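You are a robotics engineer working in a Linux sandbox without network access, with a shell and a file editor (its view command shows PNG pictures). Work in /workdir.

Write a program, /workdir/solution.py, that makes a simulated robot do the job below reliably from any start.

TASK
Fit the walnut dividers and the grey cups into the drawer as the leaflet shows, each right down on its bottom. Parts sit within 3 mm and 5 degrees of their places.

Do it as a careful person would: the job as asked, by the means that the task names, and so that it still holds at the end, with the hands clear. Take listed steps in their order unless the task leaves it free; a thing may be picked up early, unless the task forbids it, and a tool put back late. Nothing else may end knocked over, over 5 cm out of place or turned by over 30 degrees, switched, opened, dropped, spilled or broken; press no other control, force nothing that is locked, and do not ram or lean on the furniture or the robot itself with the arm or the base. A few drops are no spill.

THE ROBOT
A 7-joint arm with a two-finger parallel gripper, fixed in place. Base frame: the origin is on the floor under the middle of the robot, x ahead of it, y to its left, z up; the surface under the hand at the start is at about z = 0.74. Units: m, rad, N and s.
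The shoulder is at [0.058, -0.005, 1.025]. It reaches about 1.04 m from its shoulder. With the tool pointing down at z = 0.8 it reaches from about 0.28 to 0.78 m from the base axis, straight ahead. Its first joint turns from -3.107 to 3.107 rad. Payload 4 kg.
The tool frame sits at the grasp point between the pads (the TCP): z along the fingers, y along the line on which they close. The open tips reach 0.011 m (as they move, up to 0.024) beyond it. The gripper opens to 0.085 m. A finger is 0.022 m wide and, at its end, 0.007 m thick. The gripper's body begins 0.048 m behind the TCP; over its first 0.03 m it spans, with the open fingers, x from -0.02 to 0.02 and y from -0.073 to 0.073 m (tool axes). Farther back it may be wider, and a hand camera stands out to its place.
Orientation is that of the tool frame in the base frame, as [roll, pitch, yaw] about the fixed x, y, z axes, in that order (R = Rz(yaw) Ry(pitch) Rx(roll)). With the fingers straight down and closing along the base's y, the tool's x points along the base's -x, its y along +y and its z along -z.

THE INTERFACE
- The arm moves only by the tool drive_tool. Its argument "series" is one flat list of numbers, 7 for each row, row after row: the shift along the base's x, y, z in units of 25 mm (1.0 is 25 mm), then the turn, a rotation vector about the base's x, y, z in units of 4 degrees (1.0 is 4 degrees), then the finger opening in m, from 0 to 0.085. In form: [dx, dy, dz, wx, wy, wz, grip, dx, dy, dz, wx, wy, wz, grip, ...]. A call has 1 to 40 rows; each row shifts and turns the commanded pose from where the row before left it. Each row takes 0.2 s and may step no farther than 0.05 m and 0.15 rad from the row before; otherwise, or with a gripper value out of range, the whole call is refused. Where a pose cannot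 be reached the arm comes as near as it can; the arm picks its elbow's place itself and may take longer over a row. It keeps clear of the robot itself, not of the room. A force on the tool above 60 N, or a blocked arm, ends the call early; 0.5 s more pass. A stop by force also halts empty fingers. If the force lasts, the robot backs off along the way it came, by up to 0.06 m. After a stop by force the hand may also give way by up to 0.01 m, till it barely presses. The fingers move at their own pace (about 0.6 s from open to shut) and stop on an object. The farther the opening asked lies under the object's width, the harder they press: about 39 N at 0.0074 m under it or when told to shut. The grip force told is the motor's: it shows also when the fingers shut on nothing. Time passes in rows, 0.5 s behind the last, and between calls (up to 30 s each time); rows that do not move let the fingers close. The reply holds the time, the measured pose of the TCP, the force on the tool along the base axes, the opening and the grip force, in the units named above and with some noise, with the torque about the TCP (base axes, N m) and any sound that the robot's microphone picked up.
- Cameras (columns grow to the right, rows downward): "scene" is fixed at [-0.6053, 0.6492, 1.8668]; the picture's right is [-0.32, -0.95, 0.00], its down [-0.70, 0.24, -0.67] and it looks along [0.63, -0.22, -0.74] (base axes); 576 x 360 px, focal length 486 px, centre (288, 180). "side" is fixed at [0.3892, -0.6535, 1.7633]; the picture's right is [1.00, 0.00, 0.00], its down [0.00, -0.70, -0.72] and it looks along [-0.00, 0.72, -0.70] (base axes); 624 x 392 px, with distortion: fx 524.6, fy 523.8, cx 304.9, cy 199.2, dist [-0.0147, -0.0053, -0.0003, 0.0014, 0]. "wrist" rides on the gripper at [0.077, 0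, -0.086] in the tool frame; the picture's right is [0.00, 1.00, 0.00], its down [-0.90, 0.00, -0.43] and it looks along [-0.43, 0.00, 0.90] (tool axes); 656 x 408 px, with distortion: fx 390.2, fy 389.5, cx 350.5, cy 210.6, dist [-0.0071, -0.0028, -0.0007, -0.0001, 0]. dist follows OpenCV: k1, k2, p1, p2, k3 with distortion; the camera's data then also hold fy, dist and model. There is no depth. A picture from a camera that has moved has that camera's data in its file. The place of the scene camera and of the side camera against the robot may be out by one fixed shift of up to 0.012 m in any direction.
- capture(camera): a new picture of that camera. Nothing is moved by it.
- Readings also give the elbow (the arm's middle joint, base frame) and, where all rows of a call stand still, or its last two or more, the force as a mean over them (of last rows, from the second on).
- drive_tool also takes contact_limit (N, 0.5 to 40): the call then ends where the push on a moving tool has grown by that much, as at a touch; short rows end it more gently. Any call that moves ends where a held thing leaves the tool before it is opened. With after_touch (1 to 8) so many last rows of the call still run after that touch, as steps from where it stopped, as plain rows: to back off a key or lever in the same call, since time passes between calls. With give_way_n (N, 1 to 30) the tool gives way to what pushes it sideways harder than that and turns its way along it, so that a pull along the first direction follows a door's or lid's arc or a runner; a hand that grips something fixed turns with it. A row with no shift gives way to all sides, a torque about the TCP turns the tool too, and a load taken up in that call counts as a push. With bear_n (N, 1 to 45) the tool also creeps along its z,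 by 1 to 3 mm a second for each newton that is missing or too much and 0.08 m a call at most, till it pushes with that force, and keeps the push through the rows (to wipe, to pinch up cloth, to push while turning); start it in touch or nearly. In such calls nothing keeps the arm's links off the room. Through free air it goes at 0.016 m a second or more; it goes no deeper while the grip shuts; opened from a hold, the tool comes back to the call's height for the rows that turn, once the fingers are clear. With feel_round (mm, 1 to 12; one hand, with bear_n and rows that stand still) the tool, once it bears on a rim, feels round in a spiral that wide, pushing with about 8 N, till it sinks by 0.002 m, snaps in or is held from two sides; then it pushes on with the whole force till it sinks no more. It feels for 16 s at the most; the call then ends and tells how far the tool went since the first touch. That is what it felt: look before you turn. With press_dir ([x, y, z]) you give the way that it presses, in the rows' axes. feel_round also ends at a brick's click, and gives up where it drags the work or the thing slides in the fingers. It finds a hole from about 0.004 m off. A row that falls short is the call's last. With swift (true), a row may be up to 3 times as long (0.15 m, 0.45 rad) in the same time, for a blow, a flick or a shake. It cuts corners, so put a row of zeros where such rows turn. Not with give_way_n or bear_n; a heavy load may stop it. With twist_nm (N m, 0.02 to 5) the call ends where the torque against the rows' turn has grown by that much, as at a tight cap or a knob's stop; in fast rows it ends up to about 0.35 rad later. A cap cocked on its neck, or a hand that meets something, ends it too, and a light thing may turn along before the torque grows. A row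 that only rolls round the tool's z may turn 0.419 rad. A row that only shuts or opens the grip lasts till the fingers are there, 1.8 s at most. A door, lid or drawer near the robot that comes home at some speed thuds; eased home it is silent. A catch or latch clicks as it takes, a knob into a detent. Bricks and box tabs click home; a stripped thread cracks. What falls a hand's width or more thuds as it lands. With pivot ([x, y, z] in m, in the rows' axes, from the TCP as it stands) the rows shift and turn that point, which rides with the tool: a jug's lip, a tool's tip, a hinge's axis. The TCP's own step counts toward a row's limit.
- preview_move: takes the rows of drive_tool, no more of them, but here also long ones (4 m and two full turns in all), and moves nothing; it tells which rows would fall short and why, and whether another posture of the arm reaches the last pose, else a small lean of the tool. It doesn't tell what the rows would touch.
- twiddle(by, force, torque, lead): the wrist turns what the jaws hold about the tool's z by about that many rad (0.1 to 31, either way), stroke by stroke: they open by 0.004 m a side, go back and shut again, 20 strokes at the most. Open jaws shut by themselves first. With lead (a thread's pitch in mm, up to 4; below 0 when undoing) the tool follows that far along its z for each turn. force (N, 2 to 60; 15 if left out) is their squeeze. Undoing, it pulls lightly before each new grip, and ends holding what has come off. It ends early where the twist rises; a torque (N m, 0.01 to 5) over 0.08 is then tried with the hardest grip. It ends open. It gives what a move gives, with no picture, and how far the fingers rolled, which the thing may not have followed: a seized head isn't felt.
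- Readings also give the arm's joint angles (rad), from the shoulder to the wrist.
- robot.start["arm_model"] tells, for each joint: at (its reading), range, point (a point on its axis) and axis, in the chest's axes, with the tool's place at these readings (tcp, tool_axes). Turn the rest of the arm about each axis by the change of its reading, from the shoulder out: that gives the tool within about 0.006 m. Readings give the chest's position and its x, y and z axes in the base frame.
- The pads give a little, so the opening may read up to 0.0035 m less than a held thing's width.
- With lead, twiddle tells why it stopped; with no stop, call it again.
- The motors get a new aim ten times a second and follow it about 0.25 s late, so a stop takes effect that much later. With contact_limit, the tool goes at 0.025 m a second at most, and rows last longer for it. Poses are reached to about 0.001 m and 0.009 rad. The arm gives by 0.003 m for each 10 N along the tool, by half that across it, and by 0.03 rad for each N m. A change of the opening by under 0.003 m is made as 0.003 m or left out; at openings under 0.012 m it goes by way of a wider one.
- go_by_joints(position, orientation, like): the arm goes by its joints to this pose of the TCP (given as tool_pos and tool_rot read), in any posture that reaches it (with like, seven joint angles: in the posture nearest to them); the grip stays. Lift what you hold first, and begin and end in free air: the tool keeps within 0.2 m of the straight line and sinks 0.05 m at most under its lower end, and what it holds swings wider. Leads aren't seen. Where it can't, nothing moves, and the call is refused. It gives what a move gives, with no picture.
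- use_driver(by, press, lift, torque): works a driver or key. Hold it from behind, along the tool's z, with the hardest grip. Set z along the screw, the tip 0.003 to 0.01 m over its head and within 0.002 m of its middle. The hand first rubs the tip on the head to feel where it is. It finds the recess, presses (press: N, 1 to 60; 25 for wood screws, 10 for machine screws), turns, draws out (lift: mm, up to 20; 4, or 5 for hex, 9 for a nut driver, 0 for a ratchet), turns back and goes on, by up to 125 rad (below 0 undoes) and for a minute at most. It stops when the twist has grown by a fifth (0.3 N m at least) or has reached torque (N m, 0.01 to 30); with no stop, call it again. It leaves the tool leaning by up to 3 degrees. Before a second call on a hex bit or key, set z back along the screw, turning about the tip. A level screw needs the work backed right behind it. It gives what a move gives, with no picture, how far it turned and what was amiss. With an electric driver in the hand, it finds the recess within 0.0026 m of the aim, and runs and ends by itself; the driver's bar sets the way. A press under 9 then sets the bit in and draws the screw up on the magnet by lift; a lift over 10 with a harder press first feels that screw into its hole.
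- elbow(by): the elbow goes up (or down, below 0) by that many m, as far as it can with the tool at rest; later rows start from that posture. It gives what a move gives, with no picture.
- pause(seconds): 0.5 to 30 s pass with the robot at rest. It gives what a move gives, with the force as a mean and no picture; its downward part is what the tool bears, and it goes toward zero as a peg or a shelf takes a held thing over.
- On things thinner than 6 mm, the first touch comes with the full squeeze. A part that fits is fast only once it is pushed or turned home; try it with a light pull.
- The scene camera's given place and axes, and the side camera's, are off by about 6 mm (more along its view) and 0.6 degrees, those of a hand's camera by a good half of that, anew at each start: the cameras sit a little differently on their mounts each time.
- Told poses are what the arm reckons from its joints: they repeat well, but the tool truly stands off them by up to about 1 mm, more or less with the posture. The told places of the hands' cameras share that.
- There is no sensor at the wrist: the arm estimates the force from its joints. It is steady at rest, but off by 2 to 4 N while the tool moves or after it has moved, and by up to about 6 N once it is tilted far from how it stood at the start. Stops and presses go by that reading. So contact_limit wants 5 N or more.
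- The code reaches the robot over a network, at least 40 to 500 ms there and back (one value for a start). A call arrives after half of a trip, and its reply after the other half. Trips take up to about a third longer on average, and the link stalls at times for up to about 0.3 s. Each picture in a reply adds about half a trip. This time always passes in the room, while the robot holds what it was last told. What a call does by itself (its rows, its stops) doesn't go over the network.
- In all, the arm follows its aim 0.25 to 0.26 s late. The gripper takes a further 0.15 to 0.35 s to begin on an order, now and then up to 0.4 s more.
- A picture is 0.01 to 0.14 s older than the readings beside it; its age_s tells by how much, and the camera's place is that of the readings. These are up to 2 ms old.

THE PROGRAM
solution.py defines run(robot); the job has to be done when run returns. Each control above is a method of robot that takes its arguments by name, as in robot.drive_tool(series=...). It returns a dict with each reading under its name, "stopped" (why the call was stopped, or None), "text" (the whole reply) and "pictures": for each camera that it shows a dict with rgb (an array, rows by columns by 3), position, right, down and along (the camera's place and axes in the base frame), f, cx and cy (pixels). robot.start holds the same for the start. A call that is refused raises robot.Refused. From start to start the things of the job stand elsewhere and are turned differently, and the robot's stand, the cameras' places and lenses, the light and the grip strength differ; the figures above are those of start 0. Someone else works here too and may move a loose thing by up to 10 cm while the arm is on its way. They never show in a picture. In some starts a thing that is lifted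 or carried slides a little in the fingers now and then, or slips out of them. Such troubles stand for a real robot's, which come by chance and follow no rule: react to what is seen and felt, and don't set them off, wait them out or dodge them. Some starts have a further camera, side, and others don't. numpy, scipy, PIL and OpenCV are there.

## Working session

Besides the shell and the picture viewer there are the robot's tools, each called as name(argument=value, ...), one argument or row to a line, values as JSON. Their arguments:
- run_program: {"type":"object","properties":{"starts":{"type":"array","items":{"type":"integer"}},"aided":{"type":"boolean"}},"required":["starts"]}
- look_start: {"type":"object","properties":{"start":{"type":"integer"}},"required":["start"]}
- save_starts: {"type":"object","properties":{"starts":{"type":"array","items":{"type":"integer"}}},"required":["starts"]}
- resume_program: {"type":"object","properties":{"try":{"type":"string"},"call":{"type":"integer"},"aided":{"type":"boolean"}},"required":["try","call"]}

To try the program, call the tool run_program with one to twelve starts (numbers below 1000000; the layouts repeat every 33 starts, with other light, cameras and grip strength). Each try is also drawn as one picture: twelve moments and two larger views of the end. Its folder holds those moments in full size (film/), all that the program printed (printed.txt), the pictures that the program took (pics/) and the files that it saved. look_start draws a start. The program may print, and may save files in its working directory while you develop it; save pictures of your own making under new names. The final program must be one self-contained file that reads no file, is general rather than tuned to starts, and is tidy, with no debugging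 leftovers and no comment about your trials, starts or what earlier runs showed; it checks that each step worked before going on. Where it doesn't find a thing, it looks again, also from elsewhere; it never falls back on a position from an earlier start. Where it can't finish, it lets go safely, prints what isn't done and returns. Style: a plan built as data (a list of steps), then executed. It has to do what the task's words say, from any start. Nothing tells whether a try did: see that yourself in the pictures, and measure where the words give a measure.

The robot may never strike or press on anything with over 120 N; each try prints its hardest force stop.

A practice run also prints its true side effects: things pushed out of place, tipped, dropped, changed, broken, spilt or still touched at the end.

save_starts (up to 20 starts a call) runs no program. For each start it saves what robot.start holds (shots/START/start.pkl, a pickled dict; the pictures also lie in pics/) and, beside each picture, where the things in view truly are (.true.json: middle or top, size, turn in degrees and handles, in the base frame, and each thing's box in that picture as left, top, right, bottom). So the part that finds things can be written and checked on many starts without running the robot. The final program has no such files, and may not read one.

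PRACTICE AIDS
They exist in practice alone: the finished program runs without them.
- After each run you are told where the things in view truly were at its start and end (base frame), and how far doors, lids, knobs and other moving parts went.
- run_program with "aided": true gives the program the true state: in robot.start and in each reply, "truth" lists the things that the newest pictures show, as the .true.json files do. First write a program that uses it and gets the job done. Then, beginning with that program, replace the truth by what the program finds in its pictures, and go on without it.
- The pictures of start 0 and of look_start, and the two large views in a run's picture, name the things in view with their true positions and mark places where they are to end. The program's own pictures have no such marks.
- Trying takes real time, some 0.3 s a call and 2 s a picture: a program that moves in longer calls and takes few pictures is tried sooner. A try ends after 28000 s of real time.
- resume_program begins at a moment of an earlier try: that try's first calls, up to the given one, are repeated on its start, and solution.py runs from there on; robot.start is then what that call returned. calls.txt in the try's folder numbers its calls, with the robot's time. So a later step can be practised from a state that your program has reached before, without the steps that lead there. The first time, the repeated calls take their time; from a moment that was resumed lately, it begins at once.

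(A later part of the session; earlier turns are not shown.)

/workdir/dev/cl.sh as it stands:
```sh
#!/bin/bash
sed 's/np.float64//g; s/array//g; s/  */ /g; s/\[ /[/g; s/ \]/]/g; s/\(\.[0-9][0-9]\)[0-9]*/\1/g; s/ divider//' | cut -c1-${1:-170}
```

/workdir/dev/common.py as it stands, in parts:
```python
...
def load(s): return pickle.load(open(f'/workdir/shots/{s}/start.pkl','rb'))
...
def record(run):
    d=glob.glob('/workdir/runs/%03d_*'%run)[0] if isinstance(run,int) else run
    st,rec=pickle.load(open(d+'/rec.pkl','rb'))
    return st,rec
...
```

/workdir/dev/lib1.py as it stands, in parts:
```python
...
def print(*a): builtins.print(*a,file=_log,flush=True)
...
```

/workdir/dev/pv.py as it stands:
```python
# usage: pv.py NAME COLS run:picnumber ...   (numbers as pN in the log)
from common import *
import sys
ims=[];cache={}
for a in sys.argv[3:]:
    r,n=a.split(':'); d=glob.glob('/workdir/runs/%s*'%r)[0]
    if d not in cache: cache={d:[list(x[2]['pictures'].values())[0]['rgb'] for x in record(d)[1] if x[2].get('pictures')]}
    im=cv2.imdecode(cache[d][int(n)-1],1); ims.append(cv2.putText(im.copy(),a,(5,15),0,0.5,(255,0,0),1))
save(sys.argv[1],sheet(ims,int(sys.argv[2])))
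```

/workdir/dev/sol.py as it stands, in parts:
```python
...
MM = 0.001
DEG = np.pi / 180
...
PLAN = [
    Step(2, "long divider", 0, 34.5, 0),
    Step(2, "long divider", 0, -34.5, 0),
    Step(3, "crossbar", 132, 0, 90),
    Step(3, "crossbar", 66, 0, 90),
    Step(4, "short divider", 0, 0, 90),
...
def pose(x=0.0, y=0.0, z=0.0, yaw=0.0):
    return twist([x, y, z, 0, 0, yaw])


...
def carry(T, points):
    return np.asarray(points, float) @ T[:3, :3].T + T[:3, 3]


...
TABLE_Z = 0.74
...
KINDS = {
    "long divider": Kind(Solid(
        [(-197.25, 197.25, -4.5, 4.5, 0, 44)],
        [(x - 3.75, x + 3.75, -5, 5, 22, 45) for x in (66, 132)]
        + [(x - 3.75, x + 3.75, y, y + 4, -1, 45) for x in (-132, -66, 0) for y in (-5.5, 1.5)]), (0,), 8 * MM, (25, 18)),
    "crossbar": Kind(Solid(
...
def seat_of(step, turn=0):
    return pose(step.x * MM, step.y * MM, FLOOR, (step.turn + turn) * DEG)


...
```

run_program(
  starts=[156,157,158,159,160,161,162,163,164,165,166,167],
)

```text
start 156: the program ran to its end; ended at 630 s after 306 calls; force stops 0; side effects: none; picture: runs/038_start156/film.png
truly, at the start (base frame, m): long divider middle [0.46, 0.471, 0.77], turned -32.0 degrees; long divider middle [0.481, 0.505, 0.77], turned -32.0 degrees; notched crossbar middle [0.08, 0.57, 0.77], turned -51.0 degrees; notched crossbar middle [0.107, 0.538, 0.77], turned -51.0 degrees; short divider middle [0.496, 0.144, 0.77], turned -71.0 degrees; short divider middle [0.511, 0.102, 0.77], turned -71.0 degrees; short divider middle [0.526, 0.06, 0.77], turned -71.0 degrees; short divider middle [0.58, 0.235, 0.77], turned -46.0 degrees; short divider middle [0.612, 0.202, 0.77], turned -46.0 degrees; short divider middle [0.643, 0.17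, 0.77], turned -46.0 degrees; square cup middle [-0.06, 0.607, 0.769], turned 84.0 degrees; square cup middle [0.113, 0.711, 0.769], turned -78.0 degrees; square cup middle [0.031, 0.8, 0.769], turned -155.0 degrees; grooved drawer middle [0.296, 0.361, 0.786], turned -45.0 degrees; long slotted block middle [0.471, 0.488, 0.751], turned 58.0 degrees; wide slotted block middle [0.511, 0.102, 0.751], turned -71.0 degrees
truly, at the end (base frame, m): long divider middle [0.314, 0.392, 0.771], turned -45.0 degrees; long divider middle [0.265, 0.343, 0.771], turned -45.0 degrees; notched crossbar middle [0.336, 0.321, 0.771], turned -45.0 degrees; notched crossbar middle [0.383, 0.275, 0.771], turned -45.0 degrees; short divider middle [0.29, 0.368, 0.771], turned -45.0 degrees; short divider middle [0.197, 0.461, 0.771], turned -45.0 degrees; short divider middle [0.194, 0.365, 0.771], turned -45.0 degrees; short divider middle [0.339, 0.417, 0.771], turned -45.0 degrees; short divider middle [0.292, 0.464, 0.771], turned -45.0 degrees; short divider middle [0.245, 0.511, 0.771], turned -45.0 degrees; square cup middle [0.311, 0.25, 0.778], turned 44.0 degrees; square cup middle [0.409, 0.345, 0.778], turned -135.0 degrees; square cup middle [0.406, 0.252, 0.778], turned 45.0 degrees; grooved drawer middle [0.296, 0.361, 0.786], turned -45.0 degrees; wide slotted block middle [0.51, 0.102, 0.751], turned -71.0 degrees; wide slotted block middle [0.611, 0.202, 0.751], turned -46.0 degrees

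start 157: the program ran to its end; ended at 667 s after 321 calls; force stops 0; side effects: none; picture: runs/038_start157/film.png
truly, at the start (base frame, m): long divider middle [0.596, 0.112, 0.77], turned -88.0 degrees; long divider middle [0.636, 0.113, 0.77], turned -88.0 degrees; notched crossbar middle [0.519, 0.491, 0.77], turned -84.0 degrees; notched crossbar middle [0.523, 0.449, 0.77], turned -84.0 degrees; short divider middle [0.379, -0.092, 0.77], turned -124.0 degrees; short divider middle [0.354, -0.129, 0.77], turned -124.0 degrees; short divider middle [0.329, -0.167, 0.77], turned -124.0 degrees; short divider middle [0.515, -0.146, 0.77], turned -108.0 degrees; short divider middle [0.502, -0.189, 0.77], turned -108.0 degrees; short divider middle [0.488, -0.232, 0.77], turned -108.0 degrees; square cup middle [0.312, 0.485, 0.769], turned 42.0 degrees; square cup middle [0.366, 0.603, 0.769], turned 163.0 degrees; square cup middle [0.552, 0.596, 0.769], turned -81.0 degrees; wide slotted block middle [0.354, -0.129, 0.751], turned -124.0 degrees; wide slotted block middle [0.502, -0.189, 0.751], turned -108.0 degrees; grooved drawer middle [0.415, 0.195, 0.786], turned -90.0 degrees
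truly, at the end (base frame, m): long divider middle [0.45, 0.205, 0.771], turned -90.0 degrees; long divider middle [0.38, 0.205, 0.771], turned -90.0 degrees; notched crossbar middle [0.415, 0.139, 0.771], turned -90.0 degrees; notched crossbar middle [0.415, 0.073, 0.771], turned -90.0 degrees; short divider middle [0.345, 0.271, 0.771], turned -90.0 degrees; short divider middle [0.415, 0.337, 0.771], turned -90.0 degrees; short divider middle [0.415, 0.205, 0.771], turned -90.0 degrees; short divider middle [0.485, 0.205, 0.771], turned -90.0 degrees; short divider middle [0.485, 0.271, 0.771], turned -90.0 degrees; short divider middle [0.484, 0.337, 0.771], turned -90.0 degrees; square cup middle [0.346, 0.107, 0.778], turned 0.0 degrees; square cup middle [0.484, 0.108, 0.778], turned 90.0 degrees; square cup middle [0.415, 0.04, 0.778], turned 0.0 degrees; grooved drawer middle [0.415, 0.195, 0.786], turned -90.0 degrees; wide slotted block middle [0.354, -0.129, 0.751], turned -124.0 degrees; long slotted block middle [0.615, 0.112, 0.751], turned 2.0 degrees

start 158: the program ran to its end; ended at 681 s after 301 calls; force stops 0; side effects: none; picture: runs/038_start158/film.png
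truly, at the start (base frame, m): long divider middle [0.581, 0.078, 0.77], turned -95.0 degrees; long divider middle [0.621, 0.075, 0.77], turned -95.0 degrees; notched crossbar middle [0.429, 0.353, 0.77], turned -89.0 degrees; notched crossbar middle [0.43, 0.311, 0.77], turned -89.0 degrees; short divider middle [0.295, -0.271, 0.77], turned -67.0 degrees; short divider middle [0.313, -0.312, 0.77], turned -67.0 degrees; short divider middle [0.33, -0.354, 0.77], turned -67.0 degrees; short divider middle [0.578, -0.228, 0.77], turned -93.0 degrees; short divider middle [0.576, -0.273, 0.77], turned -93.0 degrees; short divider middle [0.574, -0.318, 0.77], turned -93.0 degrees; square cup middle [0.479, 0.436, 0.769], turned -7.0 degrees; square cup middle [0.575, 0.571, 0.769], turned 164.0 degrees; square cup middle [0.605, 0.375, 0.769], turned -143.0 degrees; narrow slotted block middle [0.43, 0.332, 0.751], turned -89.0 degrees; long slotted block middle [0.601, 0.077, 0.751], turned -5.0 degrees; grooved drawer middle [0.415, 0.045, 0.786], turned -90.0 degrees
truly, at the end (base frame, m): long divider middle [0.45, 0.055, 0.771], turned -90.0 degrees; long divider middle [0.38, 0.055, 0.771], turned -90.0 degrees; notched crossbar middle [0.415, -0.011, 0.771], turned -90.0 degrees; notched crossbar middle [0.415, -0.077, 0.771], turned -90.0 degrees; short divider middle [0.415, 0.054, 0.771], turned -90.0 degrees; short divider middle [0.415, 0.187, 0.771], turned -90.0 degrees; short divider middle [0.484, 0.055, 0.771], turned -90.0 degrees; short divider middle [0.346, 0.121, 0.771], turned -90.0 degrees; short divider middle [0.484, 0.121, 0.771], turned -90.0 degrees; short divider middle [0.484, 0.187, 0.771], turned -90.0 degrees; square cup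 middle [0.483, -0.042, 0.778], turned -90.0 degrees; square cup middle [0.415, -0.11, 0.778], turned -1.0 degrees; square cup middle [0.347, -0.045, 0.778], turned -180.0 degrees; grooved drawer middle [0.415, 0.045, 0.786], turned -90.0 degrees; wide slotted block middle [0.312, -0.312, 0.751], turned -66.0 degrees; wide slotted block middle [0.576, -0.273, 0.751], turned -93.0 degrees

start 159: the program ran to its end; ended at 874 s after 436 calls; force stops 0; side effects: none; picture: runs/038_start159/film.png
truly, at the start (base frame, m): long divider middle [0.449, 0.433, 0.77], turned -45.0 degrees; long divider middle [0.478, 0.462, 0.77], turned -45.0 degrees; notched crossbar middle [0.151, 0.687, 0.77], turned -40.0 degrees; notched crossbar middle [0.183, 0.66, 0.77], turned -40.0 degrees; short divider middle [0.428, 0.122, 0.77], turned -64.0 degrees; short divider middle [0.447, 0.082, 0.77], turned -64.0 degrees; short divider middle [0.467, 0.042, 0.77], turned -64.0 degrees; short divider middle [0.572, 0.225, 0.77], turned -64.0 degrees; short divider middle [0.591, 0.185, 0.77], turned -64.0 degrees; short divider middle [0.611, 0.144, 0.77], turned -64.0 degrees; square cup middle [-0.024, 0.559, 0.769], turned 16.0 degrees; square cup middle [-0.088, 0.683, 0.769], turned 145.0 degrees; square cup middle [0.042, 0.699, 0.769], turned -23.0 degrees; narrow slotted block middle [0.167, 0.673, 0.751], turned -40.0 degrees; grooved drawer middle [0.296, 0.361, 0.786], turned -45.0 degrees
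truly, at the end (base frame, m): long divider middle [0.314, 0.392, 0.771], turned -45.0 degrees; long divider middle [0.265, 0.344, 0.771], turned -45.0 degrees; notched crossbar middle [0.337, 0.321, 0.771], turned -45.0 degrees; notched crossbar middle [0.383, 0.275, 0.771], turned -45.0 degrees; short divider middle [0.245, 0.51, 0.771], turned -45.0 degrees; short divider middle [0.29, 0.368, 0.771], turned -45.0 degrees; short divider middle [0.196, 0.461, 0.771], turned -45.0 degrees; short divider middle [0.194, 0.366, 0.771], turned -45.0 degrees; short divider middle [0.339, 0.417, 0.771], turned -45.0 degrees; short divider middle [0.292, 0.464, 0.771], turned -45.0 degrees; square cup middle [0.312, 0.249, 0.778], turned -46.0 degrees; square cup middle [0.405, 0.251, 0.778], turned -45.0 degrees; square cup middle [0.409, 0.347, 0.778], turned -44.0 degrees; grooved drawer middle [0.297, 0.361, 0.786], turned -45.0 degrees; wide slotted block middle [0.447, 0.082, 0.751], turned -64.0 degrees; wide slotted block middle [0.592, 0.184, 0.751], turned -65.0 degrees

start 160: the program ran to its end; ended at 595 s after 311 calls; force stops 0; side effects: none; picture: runs/038_start160/film.png
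truly, at the start (base frame, m): long divider middle [0.5, 0.496, 0.77], turned -56.0 degrees; long divider middle [0.533, 0.518, 0.77], turned -56.0 degrees; notched crossbar middle [0.169, 0.616, 0.77], turned -43.0 degrees; notched crossbar middle [0.2, 0.587, 0.77], turned -43.0 degrees; short divider middle [0.582, 0.115, 0.77], turned -47.0 degrees; short divider middle [0.613, 0.082, 0.77], turned -47.0 degrees; short divider middle [0.643, 0.049, 0.77], turned -47.0 degrees; short divider middle [0.717, 0.301, 0.77], turned -73.0 degrees; short divider middle [0.73, 0.258, 0.77], turned -73.0 degrees; short divider middle [0.743, 0.215, 0.77], turned -73.0 degrees; square cup middle [0.012, 0.553, 0.769], turned -94.0 degrees; square cup middle [0.071, 0.67, 0.769], turned -25.0 degrees; square cup middle [0.226, 0.81, 0.769], turned 178.0 degrees; grooved drawer middle [0.367, 0.361, 0.786], turned -45.0 degrees; long slotted block middle [0.516, 0.507, 0.751], turned 34.0 degrees; narrow slotted block middle [0.185, 0.601, 0.751], turned -43.0 degrees
truly, at the end (base frame, m): long divider middle [0.385, 0.392, 0.771], turned -45.0 degrees; long divider middle [0.336, 0.343, 0.771], turned -45.0 degrees; notched crossbar middle [0.407, 0.321, 0.771], turned -45.0 degrees; notched crossbar middle [0.454, 0.274, 0.771], turned -45.0 degrees; short divider middle [0.36, 0.367, 0.771], turned -45.0 degrees; short divider middle [0.267, 0.461, 0.771], turned -45.0 degrees; short divider middle [0.265, 0.365, 0.771], turned -45.0 degrees; short divider middle [0.316, 0.51, 0.771], turned -45.0 degrees; short divider middle [0.363, 0.464, 0.771], turned -45.0 degrees; short divider middle [0.409, 0.417, 0.771], turned -45.0 degrees; square cup middle [0.383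, 0.249, 0.778], turned -135.0 degrees; square cup middle [0.48, 0.346, 0.778], turned -46.0 degrees; square cup middle [0.476, 0.251, 0.778], turned 44.0 degrees; grooved drawer middle [0.367, 0.361, 0.786], turned -45.0 degrees; wide slotted block middle [0.613, 0.082, 0.751], turned -47.0 degrees; wide slotted block middle [0.73, 0.259, 0.751], turned -72.0 degrees

start 161: the program ran to its end; ended at 813 s after 372 calls; force stops 0; side effects: none; picture: runs/038_start161/film.png
truly, at the start (base frame, m): long divider middle [0.681, 0.109, 0.77], turned -86.0 degrees; long divider middle [0.721, 0.112, 0.77], turned -86.0 degrees; notched crossbar middle [0.459, 0.496, 0.77], turned -95.0 degrees; notched crossbar middle [0.455, 0.454, 0.77], turned -95.0 degrees; short divider middle [0.476, -0.106, 0.77], turned -118.0 degrees; short divider middle [0.455, -0.146, 0.77], turned -118.0 degrees; short divider middle [0.433, -0.185, 0.77], turned -118.0 degrees; short divider middle [0.606, -0.124, 0.77], turned -92.0 degrees; short divider middle [0.605, -0.169, 0.77], turned -92.0 degrees; short divider middle [0.603, -0.214, 0.77], turned -92.0 degrees; square cup middle [0.436, 0.626, 0.769], turned 125.0 degrees; square cup middle [0.537, 0.635, 0.769], turned -76.0 degrees; square cup middle [0.626, 0.667, 0.769], turned -7.0 degrees; grooved drawer middle [0.515, 0.195, 0.786], turned -90.0 degrees; long slotted block middle [0.701, 0.111, 0.751], turned 4.0 degrees; wide slotted block middle [0.455, -0.146, 0.751], turned -118.0 degrees
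truly, at the end (base frame, m): long divider middle [0.55, 0.205, 0.771], turned -90.0 degrees; long divider middle [0.481, 0.205, 0.771], turned -90.0 degrees; notched crossbar middle [0.515, 0.139, 0.771], turned -90.0 degrees; notched crossbar middle [0.515, 0.073, 0.771], turned -90.0 degrees; short divider middle [0.446, 0.271, 0.771], turned -90.0 degrees; short divider middle [0.515, 0.337, 0.771], turned -90.0 degrees; short divider middle [0.515, 0.205, 0.771], turned -90.0 degrees; short divider middle [0.585, 0.205, 0.771], turned -90.0 degrees; short divider middle [0.584, 0.271, 0.771], turned -90.0 degrees; short divider middle [0.585, 0.337, 0.771], turned -90.0 degrees; square cup middle [0.447, 0.105, 0.778], turned 90.0 degrees; square cup middle [0.583, 0.107, 0.778], turned -90.0 degrees; square cup middle [0.516, 0.041, 0.778], turned -180.0 degrees; grooved drawer middle [0.515, 0.195, 0.786], turned -90.0 degrees; wide slotted block middle [0.455, -0.147, 0.751], turned -119.0 degrees; long slotted block middle [0.699, 0.11, 0.751], turned 5.0 degrees

start 162: the program ran to its end; ended at 636 s after 314 calls; force stops 0; side effects: none; picture: runs/038_start162/film.png
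truly, at the start (base frame, m): long divider middle [0.486, 0.512, 0.77], turned -44.0 degrees; long divider middle [0.514, 0.541, 0.77], turned -44.0 degrees; notched crossbar middle [0.165, 0.682, 0.77], turned -19.0 degrees; notched crossbar middle [0.205, 0.668, 0.77], turned -19.0 degrees; short divider middle [0.433, 0.114, 0.77], turned -38.0 degrees; short divider middle [0.469, 0.086, 0.77], turned -38.0 degrees; short divider middle [0.504, 0.058, 0.77], turned -38.0 degrees; short divider middle [0.547, 0.249, 0.77], turned -45.0 degrees; short divider middle [0.579, 0.218, 0.77], turned -45.0 degrees; short divider middle [0.611, 0.186, 0.77], turned -45.0 degrees; square cup middle [0.026, 0.509, 0.769], turned -49.0 degrees; square cup middle [-0.021, 0.708, 0.769], turned -44.0 degrees; square cup middle [0.031, 0.772, 0.769], turned -129.0 degrees; grooved drawer middle [0.332, 0.396, 0.786], turned -45.0 degrees; wide slotted block middle [0.469, 0.086, 0.751], turned -38.0 degrees; wide slotted block middle [0.579, 0.218, 0.751], turned -45.0 degrees
truly, at the end (base frame, m): long divider middle [0.349, 0.428, 0.771], turned -45.0 degrees; long divider middle [0.301, 0.379, 0.771], turned -45.0 degrees; notched crossbar middle [0.372, 0.357, 0.771], turned -45.0 degrees; notched crossbar middle [0.418, 0.31, 0.771], turned -45.0 degrees; short divider middle [0.325, 0.403, 0.771], turned -45.0 degrees; short divider middle [0.232, 0.497, 0.771], turned -45.0 degrees; short divider middle [0.229, 0.401, 0.771], turned -45.0 degrees; short divider middle [0.28, 0.545, 0.771], turned -45.0 degrees; short divider middle [0.374, 0.452, 0.771], turned -45.0 degrees; short divider middle [0.327, 0.498, 0.771], turned -45.0 degrees; square cup middle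 [0.347, 0.285, 0.778], turned -135.0 degrees; square cup middle [0.443, 0.381, 0.778], turned -135.0 degrees; square cup middle [0.443, 0.287, 0.778], turned 135.0 degrees; grooved drawer middle [0.332, 0.397, 0.786], turned -45.0 degrees; wide slotted block middle [0.579, 0.217, 0.751], turned -45.0 degrees; wide slotted block middle [0.468, 0.086, 0.751], turned -38.0 degrees

start 163: the program ran to its end; ended at 980 s after 476 calls; force stops 0; side effects: none; picture: runs/038_start163/film.png
truly, at the start (base frame, m): long divider middle [0.612, -0.141, 0.77], turned -94.0 degrees; long divider middle [0.652, -0.144, 0.77], turned -94.0 degrees; notched crossbar middle [0.525, 0.228, 0.77], turned -85.0 degrees; notched crossbar middle [0.529, 0.186, 0.77], turned -85.0 degrees; short divider middle [0.378, -0.365, 0.77], turned -77.0 degrees; short divider middle [0.388, -0.408, 0.77], turned -77.0 degrees; short divider middle [0.399, -0.452, 0.77], turned -77.0 degrees; short divider middle [0.573, -0.399, 0.77], turned -88.0 degrees; short divider middle [0.574, -0.444, 0.77], turned -88.0 degrees; short divider middle [0.576, -0.489, 0.77], turned -88.0 degrees; square cup middle [0.324, 0.205, 0.769], turned 11.0 degrees; square cup middle [0.372, 0.345, 0.769], turned 163.0 degrees; square cup middle [0.56, 0.352, 0.769], turned 80.0 degrees; narrow slotted block middle [0.527, 0.207, 0.751], turned -85.0 degrees
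truly, at the end (base frame, m): long divider middle [0.449, -0.095, 0.771], turned -90.0 degrees; long divider middle [0.381, -0.095, 0.771], turned -90.0 degrees; notched crossbar middle [0.415, -0.161, 0.771], turned -90.0 degrees; notched crossbar middle [0.415, -0.227, 0.771], turned -90.0 degrees; short divider middle [0.484, 0.037, 0.771], turned -90.0 degrees; short divider middle [0.415, -0.095, 0.771], turned -90.0 degrees; short divider middle [0.415, 0.037, 0.771], turned -90.0 degrees; short divider middle [0.346, -0.029, 0.771], turned -90.0 degrees; short divider middle [0.484, -0.095, 0.771], turned -90.0 degrees; short divider middle [0.483, -0.029, 0.771], turned -90.0 degrees; square cup middle [0.345, -0.194, 0.778], turned 1.0 degrees; square cup middle [0.484, -0.194, 0.778], turned 90.0 degrees; square cup middle [0.415, -0.26, 0.778], turned -91.0 degrees; grooved drawer middle [0.415, -0.105, 0.786], turned -90.0 degrees; wide slotted block middle [0.388, -0.408, 0.751], turned -76.0 degrees; wide slotted block middle [0.575, -0.443, 0.751], turned -88.0 degrees

start 164: the program ran to its end; ended at 580 s after 313 calls; force stops 0; side effects: none; picture: runs/038_start164/film.png
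truly, at the start (base frame, m): long divider middle [0.555, 0.481, 0.77], turned -37.0 degrees; long divider middle [0.579, 0.513, 0.77], turned -37.0 degrees; notched crossbar middle [0.166, 0.648, 0.77], turned -55.0 degrees; notched crossbar middle [0.19, 0.613, 0.77], turned -55.0 degrees; short divider middle [0.567, 0.112, 0.77], turned -21.0 degrees; short divider middle [0.609, 0.096, 0.77], turned -21.0 degrees; short divider middle [0.651, 0.079, 0.77], turned -21.0 degrees; short divider middle [0.659, 0.204, 0.77], turned -35.0 degrees; short divider middle [0.696, 0.178, 0.77], turned -35.0 degrees; short divider middle [0.733, 0.152, 0.77], turned -35.0 degrees; square cup middle [0.024, 0.659, 0.769], turned 132.0 degrees; square cup middle [0.081, 0.818, 0.769], turned 133.0 degrees; square cup middle [0.169, 0.768, 0.769], turned -138.0 degrees; grooved drawer middle [0.403, 0.396, 0.786], turned -45.0 degrees; wide slotted block middle [0.609, 0.096, 0.751], turned -21.0 degrees; long slotted block middle [0.567, 0.497, 0.751], turned 53.0 degrees
truly, at the end (base frame, m): long divider middle [0.42, 0.427, 0.771], turned -45.0 degrees; long divider middle [0.371, 0.379, 0.771], turned -45.0 degrees; notched crossbar middle [0.442, 0.357, 0.771], turned -45.0 degrees; notched crossbar middle [0.489, 0.31, 0.771], turned -45.0 degrees; short divider middle [0.396, 0.403, 0.771], turned -45.0 degrees; short divider middle [0.302, 0.496, 0.771], turned -45.0 degrees; short divider middle [0.444, 0.452, 0.771], turned -45.0 degrees; short divider middle [0.301, 0.401, 0.771], turned -45.0 degrees; short divider middle [0.398, 0.499, 0.771], turned -45.0 degrees; short divider middle [0.351, 0.545, 0.771], turned -45.0 degrees; square cup middle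 [0.418, 0.286, 0.778], turned 45.0 degrees; square cup middle [0.512, 0.286, 0.778], turned -45.0 degrees; square cup middle [0.513, 0.383, 0.778], turned -135.0 degrees; grooved drawer middle [0.403, 0.396, 0.786], turned -45.0 degrees; wide slotted block middle [0.696, 0.178, 0.751], turned -35.0 degrees; wide slotted block middle [0.609, 0.096, 0.751], turned -21.0 degrees

start 165: the program ran to its end; ended at 647 s after 322 calls; force stops 0; side effects: none; picture: runs/038_start165/film.png
truly, at the start (base frame, m): long divider middle [0.473, 0.458, 0.77], turned -38.0 degrees; long divider middle [0.498, 0.489, 0.77], turned -38.0 degrees; notched crossbar middle [0.043, 0.52, 0.77], turned -34.0 degrees; notched crossbar middle [0.078, 0.496, 0.77], turned -34.0 degrees; short divider middle [0.496, 0.107, 0.77], turned -56.0 degrees; short divider middle [0.522, 0.069, 0.77], turned -56.0 degrees; short divider middle [0.547, 0.032, 0.77], turned -56.0 degrees; short divider middle [0.6, 0.194, 0.77], turned -68.0 degrees; short divider middle [0.617, 0.153, 0.77], turned -68.0 degrees; short divider middle [0.634, 0.111, 0.77], turned -68.0 degrees; square cup middle [-0.043, 0.569, 0.769], turned -103.0 degrees; square cup middle [0.044, 0.709, 0.769], turned -135.0 degrees; square cup middle [0.204, 0.655, 0.769], turned -78.0 degrees; grooved drawer middle [0.332, 0.326, 0.786], turned -45.0 degrees; long slotted block middle [0.486, 0.474, 0.751], turned 52.0 degrees; wide slotted block middle [0.522, 0.069, 0.751], turned -56.0 degrees
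truly, at the end (base frame, m): long divider middle [0.349, 0.357, 0.771], turned -45.0 degrees; long divider middle [0.301, 0.308, 0.771], turned -45.0 degrees; notched crossbar middle [0.372, 0.286, 0.771], turned -45.0 degrees; notched crossbar middle [0.418, 0.239, 0.771], turned -45.0 degrees; short divider middle [0.325, 0.332, 0.771], turned -45.0 degrees; short divider middle [0.232, 0.426, 0.771], turned -45.0 degrees; short divider middle [0.229, 0.33, 0.771], turned -45.0 degrees; short divider middle [0.374, 0.382, 0.771], turned -45.0 degrees; short divider middle [0.327, 0.428, 0.771], turned -45.0 degrees; short divider middle [0.281, 0.475, 0.771], turned -45.0 degrees; square cup middle [0.346, 0.215, 0.778], turned -134.0 degrees; square cup middle [0.441, 0.216, 0.778], turned 45.0 degrees; square cup middle [0.445, 0.312, 0.778], turned -136.0 degrees; grooved drawer middle [0.332, 0.326, 0.786], turned -45.0 degrees; wide slotted block middle [0.522, 0.069, 0.751], turned -56.0 degrees; wide slotted block middle [0.617, 0.152, 0.751], turned -68.0 degrees

start 166: the program ran to its end; ended at 790 s after 371 calls; force stops 0; side effects: none; picture: runs/038_start166/film.png
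truly, at the start (base frame, m): long divider middle [0.545, 0.438, 0.77], turned -48.0 degrees; long divider middle [0.575, 0.465, 0.77], turned -48.0 degrees; notched crossbar middle [0.289, 0.614, 0.77], turned -51.0 degrees; notched crossbar middle [0.316, 0.582, 0.77], turned -51.0 degrees; short divider middle [0.564, 0.004, 0.77], turned -13.0 degrees; short divider middle [0.608, -0.006, 0.77], turned -13.0 degrees; short divider middle [0.652, -0.016, 0.77], turned -13.0 degrees; short divider middle [0.744, 0.154, 0.77], turned -52.0 degrees; short divider middle [0.772, 0.119, 0.77], turned -52.0 degrees; short divider middle [0.8, 0.083, 0.77], turned -52.0 degrees; square cup middle [0.131, 0.425, 0.769], turned 113.0 degrees; square cup middle [0.152, 0.647, 0.769], turned 11.0 degrees; square cup middle [0.237, 0.767, 0.769], turned 114.0 degrees; wide slotted block middle [0.608, -0.006, 0.751], turned -13.0 degrees; grooved drawer middle [0.438, 0.29, 0.786], turned -45.0 degrees
truly, at the end (base frame, m): long divider middle [0.456, 0.321, 0.771], turned -45.0 degrees; long divider middle [0.407, 0.273, 0.771], turned -45.0 degrees; notched crossbar middle [0.478, 0.25, 0.771], turned -45.0 degrees; notched crossbar middle [0.525, 0.203, 0.771], turned -45.0 degrees; short divider middle [0.431, 0.297, 0.771], turned -45.0 degrees; short divider middle [0.338, 0.39, 0.771], turned -45.0 degrees; short divider middle [0.388, 0.439, 0.771], turned -45.0 degrees; short divider middle [0.336, 0.295, 0.771], turned -45.0 degrees; short divider middle [0.481, 0.346, 0.771], turned -45.0 degrees; short divider middle [0.434, 0.393, 0.771], turned -45.0 degrees; square cup middle [0.452, 0.177, 0.778], turned 45.0 degrees; square cup middle [0.55, 0.275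, 0.778], turned -46.0 degrees; square cup middle [0.548, 0.181, 0.778], turned -45.0 degrees; grooved drawer middle [0.438, 0.29, 0.786], turned -45.0 degrees; wide slotted block middle [0.61, -0.006, 0.751], turned -12.0 degrees; wide slotted block middle [0.773, 0.118, 0.751], turned -52.0 degrees

start 167: the program ran to its end; ended at 748 s after 385 calls; force stops 0; side effects: none; picture: runs/038_start167/film.png
truly, at the start (base frame, m): long divider middle [0.649, -0.095, 0.77], turned -100.0 degrees; long divider middle [0.689, -0.103, 0.77], turned -100.0 degrees; notched crossbar middle [0.464, 0.165, 0.77], turned -72.0 degrees; notched crossbar middle [0.477, 0.125, 0.77], turned -72.0 degrees; short divider middle [0.376, -0.426, 0.77], turned -105.0 degrees; short divider middle [0.364, -0.469, 0.77], turned -105.0 degrees; short divider middle [0.353, -0.513, 0.77], turned -105.0 degrees; short divider middle [0.655, -0.424, 0.77], turned -81.0 degrees; short divider middle [0.663, -0.469, 0.77], turned -81.0 degrees; short divider middle [0.67, -0.513, 0.77], turned -81.0 degrees; square cup middle [0.404, 0.379, 0.769], turned 91.0 degrees; square cup middle [0.505, 0.257, 0.769], turned 79.0 degrees; square cup middle [0.734, 0.229, 0.769], turned -63.0 degrees; narrow slotted block middle [0.47, 0.145, 0.751], turned -72.0 degrees; grooved drawer middle [0.465, -0.155, 0.786], turned -90.0 degrees; long slotted block middle [0.669, -0.099, 0.751], turned -10.0 degrees
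truly, at the end (base frame, m): long divider middle [0.499, -0.145, 0.771], turned -90.0 degrees; long divider middle [0.431, -0.145, 0.771], turned -90.0 degrees; notched crossbar middle [0.465, -0.211, 0.771], turned -90.0 degrees; notched crossbar middle [0.465, -0.277, 0.771], turned -90.0 degrees; short divider middle [0.465, -0.145, 0.771], turned -90.0 degrees; short divider middle [0.465, -0.013, 0.771], turned -90.0 degrees; short divider middle [0.396, -0.079, 0.771], turned -90.0 degrees; short divider middle [0.534, -0.145, 0.771], turned -90.0 degrees; short divider middle [0.534, -0.079, 0.771], turned -90.0 degrees; short divider middle [0.534, -0.013, 0.771], turned -90.0 degrees; square cup middle [0.397, -0.243, 0.778], turned 0.0 degrees; square cup middle [0.532, -0.245, 0.778], turned 90.0 degrees; square cup middle [0.465, -0.31, 0.778], turned 180.0 degrees; grooved drawer middle [0.465, -0.155, 0.786], turned -90.0 degrees; wide slotted block middle [0.364, -0.47, 0.751], turned -105.0 degrees; wide slotted block middle [0.663, -0.469, 0.751], turned -81.0 degrees
```

```bash
cd /workdir/dev; python3 ds.py 038 400; for d in ../runs/038*; do echo -n "$(basename $d | cut -c10-) f$(grep -c FAILED $d/log.txt) r$(grep -c ' rub' $d/log.txt) p$(grep -c PRESS $d/log.txt); "; done; cat ../runs/038*/printed.txt
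```

```text
== 038_start156
== 038_start157
== 038_start158
== 038_start159
    #293 m12 SLIP p0=-7 [#303 the cup does not stand as it seemed to] L0.67(-407,48,26 e-1 ) w58:11/11
    #346 m12 SLIP p0=25 L0.43(-439,77,27 e-1 ) L0.71(-439,78,26 e-1 ) w58:11/8 p0=-4 L0.71(442,-24,26 e-1 ) w57:45/46 p0=-0
== 038_start160
== 038_start161
    #67 m1 SLIP
    #101 m1 SLIP
== 038_start162
== 038_start163
    [#92 the crossbar has been moved] [#142 the crossbar has been moved] [#246 the short divider has been moved]
    #277 m7 SLIP L0.96(28,72,67 e-1 ) w6:26/27 p0=0 [#346 the short divider has been moved]
== 038_start164
== 038_start165
== 038_start166
    #187 m7 SLIP L0.66(222,79,23 e-1 ) L0.81(233,79,20 e-1 ) w64:11/11 p0=-0
== 038_start167
    [#215 the short divider does not go in] p0=4 [#263 the short divider does not go in] p0=-5 [#293 the cup does not stand as it seemed to]
156 f0 r0 p13; 157 f2 r0 p13; 158 f0 r0 p13; 159 f0 r0 p13; 160 f0 r0 p14; 161 f0 r0 p13; 162 f0 r0 p14; 163 f1 r0 p13; 164 f0 r0 p13; 165 f0 r0 p13; 166 f0 r0 p13; 167 f3 r2 p13; 
```

```bash
cd /workdir/dev; cat > t52.py <<'EOF'
# final offsets of the parts from their places, from the truth in aided runs
from common import *
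import sol,os,sys
from sol import *
res={}
for d in sorted(sum((glob.glob('/workdir/runs/%s*'%a) for a in sys.argv[1:]),[])):
    if not os.path.exists(d+'/rec.pkl'): continue
    st,rec=record(d); tr=[r[2]['truth'] for r in rec if r[2].get('truth')]
    if not tr: continue
    dr=[t for T in tr for t in T if 'drawer' in t['name']]
    if not dr: continue
    dr=dr[-1]
    if not res: print(dr, [t for t in tr[-1] if 'cup' in t['name']][:1])
    turn=[v for k,v in dr.items() if 'turn' in k][0]
    D=pose(*dr['centre'][:2],TABLE_Z,turn*DEG)@pose(-9.35*MM); out=[]
    for n,s in enumerate(PLAN):
        c=carry(D@seat_of(s),KINDS[s.kind].solid.middle)
        t=min(tr[-1],key=lambda t:norm(c-t['centre'])+('drawer' in t['name'])); e=(t['centre']-c)@D[:3,:3]/MM
        if norm(e)<6:
            res.setdefault(n,[]).append(e)
            if n>9: out.append(e[:2].round(1))
    print(d[-11:],*out,end='; ')
print()
for n,v in sorted(res.items()):
    v=np.array(v); print(n,PLAN[n].kind,len(v),'mean',v.mean(0),'sd',v.std(0),'max',norm(v[:,:2],axis=1).max().round(2))
EOF
python3 t52.py 02 03
```

```text
{'name': 'grooved drawer', 'centre': [0.415, 0.045, 0.786], 'size': [0.433, 0.248, 0.092], 'yaw': -90.0, 'tilt': 0, 'foot_top_z': [0.74, 0.832]} [{'name': 'square cup', 'centre': [0.346, -0.045, 0.778], 'size': [0.057, 0.057, 0.058], 'yaw': 0.0, 'tilt': 0, 'foot_top_z': [0.749, 0.807]}]Traceback (most recent call last):
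  File "/workdir/dev/t52.py", line 14, in <module>
    turn=[v for k,v in dr.items() if 'turn' in k][0]
         ~~~~~~~~~~~~~~~~~~~~~~~~~~~~~~~~~~~~~~~~^^^
IndexError: list index out of range
```

```bash
cd /workdir/dev; sed -i "s/turn=\[v for.*/turn=dr['yaw']/; /if not res: print/d" t52.py; python3 t52.py 02 03 | ./cl.sh 3000; python3 - <<'EOF'
import json,glob
f=sorted(glob.glob('/workdir/shots/0/pics/*.true.json'))[0]
j=json.load(open(f)); print(j.keys()); print([ (t['name'],t['centre']) for t in j['things']][:30])
EOF
```

```text
/020_start4 [0.3 -0.] [0.4 -0.] [0.3 -1.]; /021_start0 [-1.3 0.4] [-1.3 -0.4] [-0.1 -0.]; 021_start19; /021_start2; /021_start5 [-0.6 1.1] [-1.3 -0.4] [-0.8 0.7]; 024_start11; 024_start12 [-0.7 0.] [-0.6 0.] [0.3 -0.]; 024_start13; 024_start14 [-0.6 -0.3] [-0.6 0.3] [-0.1 -0.]; /024_start2 [-0.7 0.] [-0.6 1.] [0.4 -0.]; /024_start3 [0.2 1.8] [0.2 1.] [0.6 0.7]; /024_start6 [0.2 0.4] [0.2 -0.4] [-0.1 -0.]; /024_start7 [-0.7 1.] [0.4 1.] [0.4 -0.]; /024_start8 [-1.7 0.] [-0.6 0.] [-1.6 -0.]; /024_start9 [0.3 -0.] [-0.6 1.] [0.4 -1.]; 026_start11 [-1.7 -1.] [-0.7 1.] [0.3 1.]; 026_start13 [0.9 -0.3] [0.2 1.] [-1.5 -1.4]; 026_start17 [0.9 2.5] [-1.3 -0.4] [-0.1 -0.]; 026_start18 [-0.7 -1.] [-0.7 0.] [-0.7 -0.]; 026_start19 [1.3 -1.] [-1.6 1.] [-1.7 0.]; 026_start21; 026_start22 [0.2 0.4] [0.9 -1.1] [-0.8 -0.7]; 026_start23; 026_start30 [0.2 0.4] [-0.6 0.3] [-0.8 0.7]; 026_start32 [-0.6 -0.3] [-0.6 -1.1] [-0.1 1.4]; /027_start1 [-0.6 1.1] [-1.3 -0.4] [-1.5 1.4]; 027_start16; 027_start23 [-0.6 -0.3] [-0.6 0.3] [-0.8 0.7]; 028_start12; 028_start16; 028_start23; 028_start26; /028_start3; /028_start7; 029_start33; 029_start37; 030_start37; 031_start37; 032_start34; 032_start35 [-0.7 1.] [-0.6 1.] [0.4 -0.]; 032_start38; 032_start39 [0.2 0.4] [1.6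 -0.4]; 032_start41 [-1.7 0.] [-0.6 1.] [-0.6 -0.]; 032_start42; 033_start34 [0.2 0.4] [0.2 1.]; 033_start36 [-1.3 -1.] [-0.6 0.3] [-0.8 -0.7]; 033_start38 [-1.3 0.4] [-0.6 0.3] [0.6 -0.7]; 033_start39 [2.1 -0.1] [-0.3 -1.] [0.6 0.6]; 033_start41; 033_start42; 036_start43 [-0.7 1.] [0.4 -1.] [-1.7 1.]; 036_start44 [-0.7 1.] [-0.7 0.] [0.3 -0.]; 036_start45 [-1.7 0.] [-0.6 -1.] [-0.7 -1.]; 036_start46 [-0.6 1.1] [0.2 -0.4] [-0.8 0.7]; 036_start47 [-0.6 1.1] [1.6 -0.4] [-0.8 -0.7]; 036_start48 [1.6 -1.] [0.9 1.7] [-1.5 -0.]; 037_start49 [-0.6 1.1] [0.9 0.3] [-0.1 1.4]; 037_start50 [-1.3 1.8] [-0.6 1.7] [-1.5 -0.]; 037_start51 [0.3 -0.] [-0.7 0.] [0.3 -2.]; 037_start52 [0.3 -1.] [0.4 -0.] [-0.7 1.]; 037_start53 [-2.7 1.] [0.4 -0.] [0.3 -0.]; 037_start54 [-0.7 0.] [-0.6 -1.] [-0.7 -0.]; 
0 long 47 mean [-0.47 0.01 0.5] sd [0.37 0.54 0.] max 1.28
1 long 43 mean [-0.45 0.1 0.5] sd [0.39 0.5 0.] max 1.27
2 crossbar 41 mean [-0.39 0.15 0.5] sd [0.37 0.47 0.] max 1.19
3 crossbar 39 mean [-0.44 0.2 0.5] sd [0.39 0.38 0.] max 1.19
4 short 41 mean [-0.45 0.07 0.5] sd [0.32 0.32 0.] max 1.19
5 short 40 mean [-0.35 0. 0.5] sd [0.53 0.39 0.] max 1.65
6 short 41 mean [-0.4 -0.05 0.5] sd [0.49 0.61 0.] max 1.19
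7 short 41 mean [-0.51 0.16 0.5] sd [0.31 0.44 0.] max 1.32
8 short 41 mean [-0.36 0.2 0.5] sd [0.51 0.49 0.] max 1.19
9 short 39 mean [-0.54 0.27 0.5] sd [0.45 0.45 0.] max 1.51
10 cup 40 mean [-0.37 0.31 0.5] sd [0.94 0.84 0.] max 2.83
11 cup 40 mean [-0.26 0.14 0.5] sd [0.73 0.76 0.] max 1.93
12 cup 38 mean [-0.39 0.06 0.47] sd [0.73 0.77 0.16] max 2.06
dict_keys(['time_s', 'things'])
[('long divider', [0.473, 0.458, 0.77]), ('long divider', [0.498, 0.489, 0.77]), ('notched crossbar', [0.043, 0.52, 0.77]), ('notched crossbar', [0.078, 0.496, 0.77]), ('short divider', [0.496, 0.107, 0.77]), ('short divider', [0.522, 0.069, 0.77]), ('short divider', [0.547, 0.032, 0.77]), ('short divider', [0.6, 0.194, 0.77]), ('short divider', [0.617, 0.153, 0.77]), ('short divider', [0.634, 0.111, 0.77]), ('square cup', [-0.043, 0.569, 0.769]), ('square cup', [0.044, 0.709, 0.769]), ('square cup', [0.204, 0.655, 0.769]), ('wide slotted block', [0.522, 0.069, 0.751]), ('grooved drawer', [0.332, 0.326, 0.786]), ('wide slotted block', [0.617, 0.153, 0.751])]
```

```bash
cd /workdir/dev; grep -B1 "been moved" ../runs/038_start163/log.txt | grep PICK | ./cl.sh 120; awk '{n=substr($1,2)+0} n>=200 && n<=296' ../runs/038_start167/log.txt | grep -v -e settle -e 'as much as' -e refit | ./cl.sh 150 | head -48; P=$(grep "been moved" ../runs/038_start163/log.txt | awk '{printf "038_start163:%s ", substr($2,2)}'); python3 pv.py a 2 $P
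```

```text
#92 p26 PICK crossbar tilt 0.4 roll -16.97 seen 0.91 311 [0.97 0.56 0.04 0.08 -0.04 0.02] 
#142 p43 PICK crossbar tilt 0.16 roll -21.31 seen 0.96 310 [-0.14 0.33 0.18 0.02 -0.07 -0.03] 
#246 p69 PICK short tilt 0.07 roll 42.25 seen 0.95 96 [0.59 1.15 -0.1 -0. -0.04 1.34] 
#346 p101 PICK short tilt 0.1 roll 45.8 seen 0.71 98 [4.08 -0.23 -0. 0.08 0. 0.] 
#200 p47 PRESS 0 True 0.44 [-0.3 -1.2 1.9] 
#201 p47 MARK 8 call 201 t 391.0
#203 p48 PICK short tilt 11.95 roll 47.45 seen 0.82 91 [-0.13 -0.05 -0.12 -0.03 -0.01 0.43] 
#206 p48 shut 5.9 [0.28 0.31 -0.72 -0.21 0.01 -0.01] [2.5 -0.7 1.3] 20.4
#209 p49 hand 0.97 [0.08 -0.09 0.34 -0. 0.11 -0.02]
#209 p49 drawer 0.87 [0.36 0.14 -0.2 0.01 -0.03 0.05] ends [97.46 97.5] 
#212 p49 push 68.0 [-0.6 -0.] True [-0.75 0.28 54.57 0.24 -0. -0.15] [-0.2 -0.6 -0.4]
#213 p50 follow 0.98 -0.23 0.98 -1.08
#213 p50 drawer 0.81 [-0.05 0.04 0.02 -0.05 -0.01 -0.02] ends [62.95 63.2] 
#214 p50 push 52.5 [0. 0.] True [0.38 0.31 38.86 0.29 -0.21 -0.13] [1.3 0.3 -0.1]
#215 p51 follow 0.96 10.94 0.9 -0.33
#215 p51 drawer 0.78 [0.25 0.25 0.43 0.01 0.02 -0.] ends [53.69 41.68] 
#215 p51 FAILED 52.5 swivel 10.72 held up -1.0
#215 p51 TROUBLE the short does not go in
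#221 p52 put down 0 4.3 0.0 [0.2 -1.3 -0.6]
#225 p53 PICK short tilt 12.0 roll 47.9 seen 0.86 90 [-1.02 0.56 -0.06 0.02 0.01 0.27] 
#228 p53 shut 5.9 [-0.37 0.08 0.15 -0.12 0.06 -0.16] [-0.1 0.2 0.] 21.0
#231 p54 hand 1.0 [-0.63 -0.01 -0.5 0. -0.09 -0.]
#231 p54 drawer 0.86 [-0.49 -0.21 -0.53 -0.01 -0.03 -0.03] ends [98.39 98.3] 
#234 p54 push 68.0 [-0.6 -0.] True [-0.52 0.26 54.37 0.06 0.11 -0.13] [0.6 -1.1 -0.3]
#235 p55 follow 1.0 0.04 1.0 0.37
#235 p55 drawer 0.83 [0.26 -0.19 0.23 -0.04 -0.01 -0.01] ends [62.96 62.79] 
#236 p55 push 52.5 [0. 0.] True [0.26 0.45 39.24 0.1 0.15 -0.12] [-0.1 -1.3 0.9]
#237 p56 follow 1.0 0.46 0.97 0.31
#237 p56 drawer 0.79 [0.24 0.3 0.55 0.02 0.03 0.] ends [48.09 47.39] 
#238 p56 sink [0. 0.] True [0.36 0.09 -0.19 0.14 0.36 -0.11] [-1.7 0.3 7.2]
#242 p56 PRESS 0 True -0.21 [-1. -0.6 2.4] 
#243 p56 MARK 9 call 243 t 468.6
#245 p57 PICK short tilt 21.99 roll 50.17 seen 0.83 96 [-2.55 0.18 -0.04 -0.07 -0. -0.18] 
#248 p57 shut 5.9 [-0.17 -0.14 -0.45 -0.05 -0.02 0.04] [0.3 -1.8 0.8] 20.5
#251 p58 hand 0.81 [0.08 -0.07 -5.76 -0. 0. 0.21]
#251 p58 drawer 0.91 [0.03 -0.26 -0.14 -0.02 -0.03 -0.03] ends [92.74 92.71] 
#254 p58 push 68.0 [-0.6 -0.] True [-0.73 0.21 52.29 0.09 -0.12 0.23] [-1.9 -1. 3.4]
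#255 p59 follow 0.93 0.42 0.93 0.21
#255 p59 drawer 0.9 [-0.15 0.32 0.01 -0.04 -0. -0.01] ends [60.95 60.61] 
#256 p59 push 52.5 [0. 0.] False [-1.11 0.01 51.37 0.08 0.3 0.22] [-2.7 -1. 1.6]
#257 p59 rub 56.87 [-2.35 0.2 49.62 0.08 0.59 0.1] [-4.9 -1.6 4.1]
#258 p60 follow 0.81 -2.04 0.83 0.92
#258 p60 drawer 0.84 [-0.03 -0.24 -0.06 -0.01 0.02 0.09] ends [57.38 59.01] 
#258 p60 FAILED 52.5 swivel 1.61 held up 0.0
#260 p60 push 52.5 [0. 0.] False [0.64 0.23 52.09 0.08 -1.64 0.01] [-0.4 -1.1 -0.2]
#261 p60 rub 57.59 [-1.2 -0.49 49.75 -0.02 -1.46 -0.2] [-5.3 -2.4 3.]
#262 p60 push on False [-0.95 -0.38 48.78 0.08 -1.64 -0.1] [-2.2 -1.1 1.6]
#263 p61 follow 0.82 -11.09 0.69 2.17
#263 p61 drawer 0.87 [0.11 0. 0.11 -0.02 0.02 -0.11] ends [51.22 65.43] 
#263 p61 FAILED 52.5 swivel 12.71 held up 1.0
#263 p61 TROUBLE the short does not go in
#269 p62 put down 0 -4.82 10.49 [-0.1 -0.4 3.2]
```

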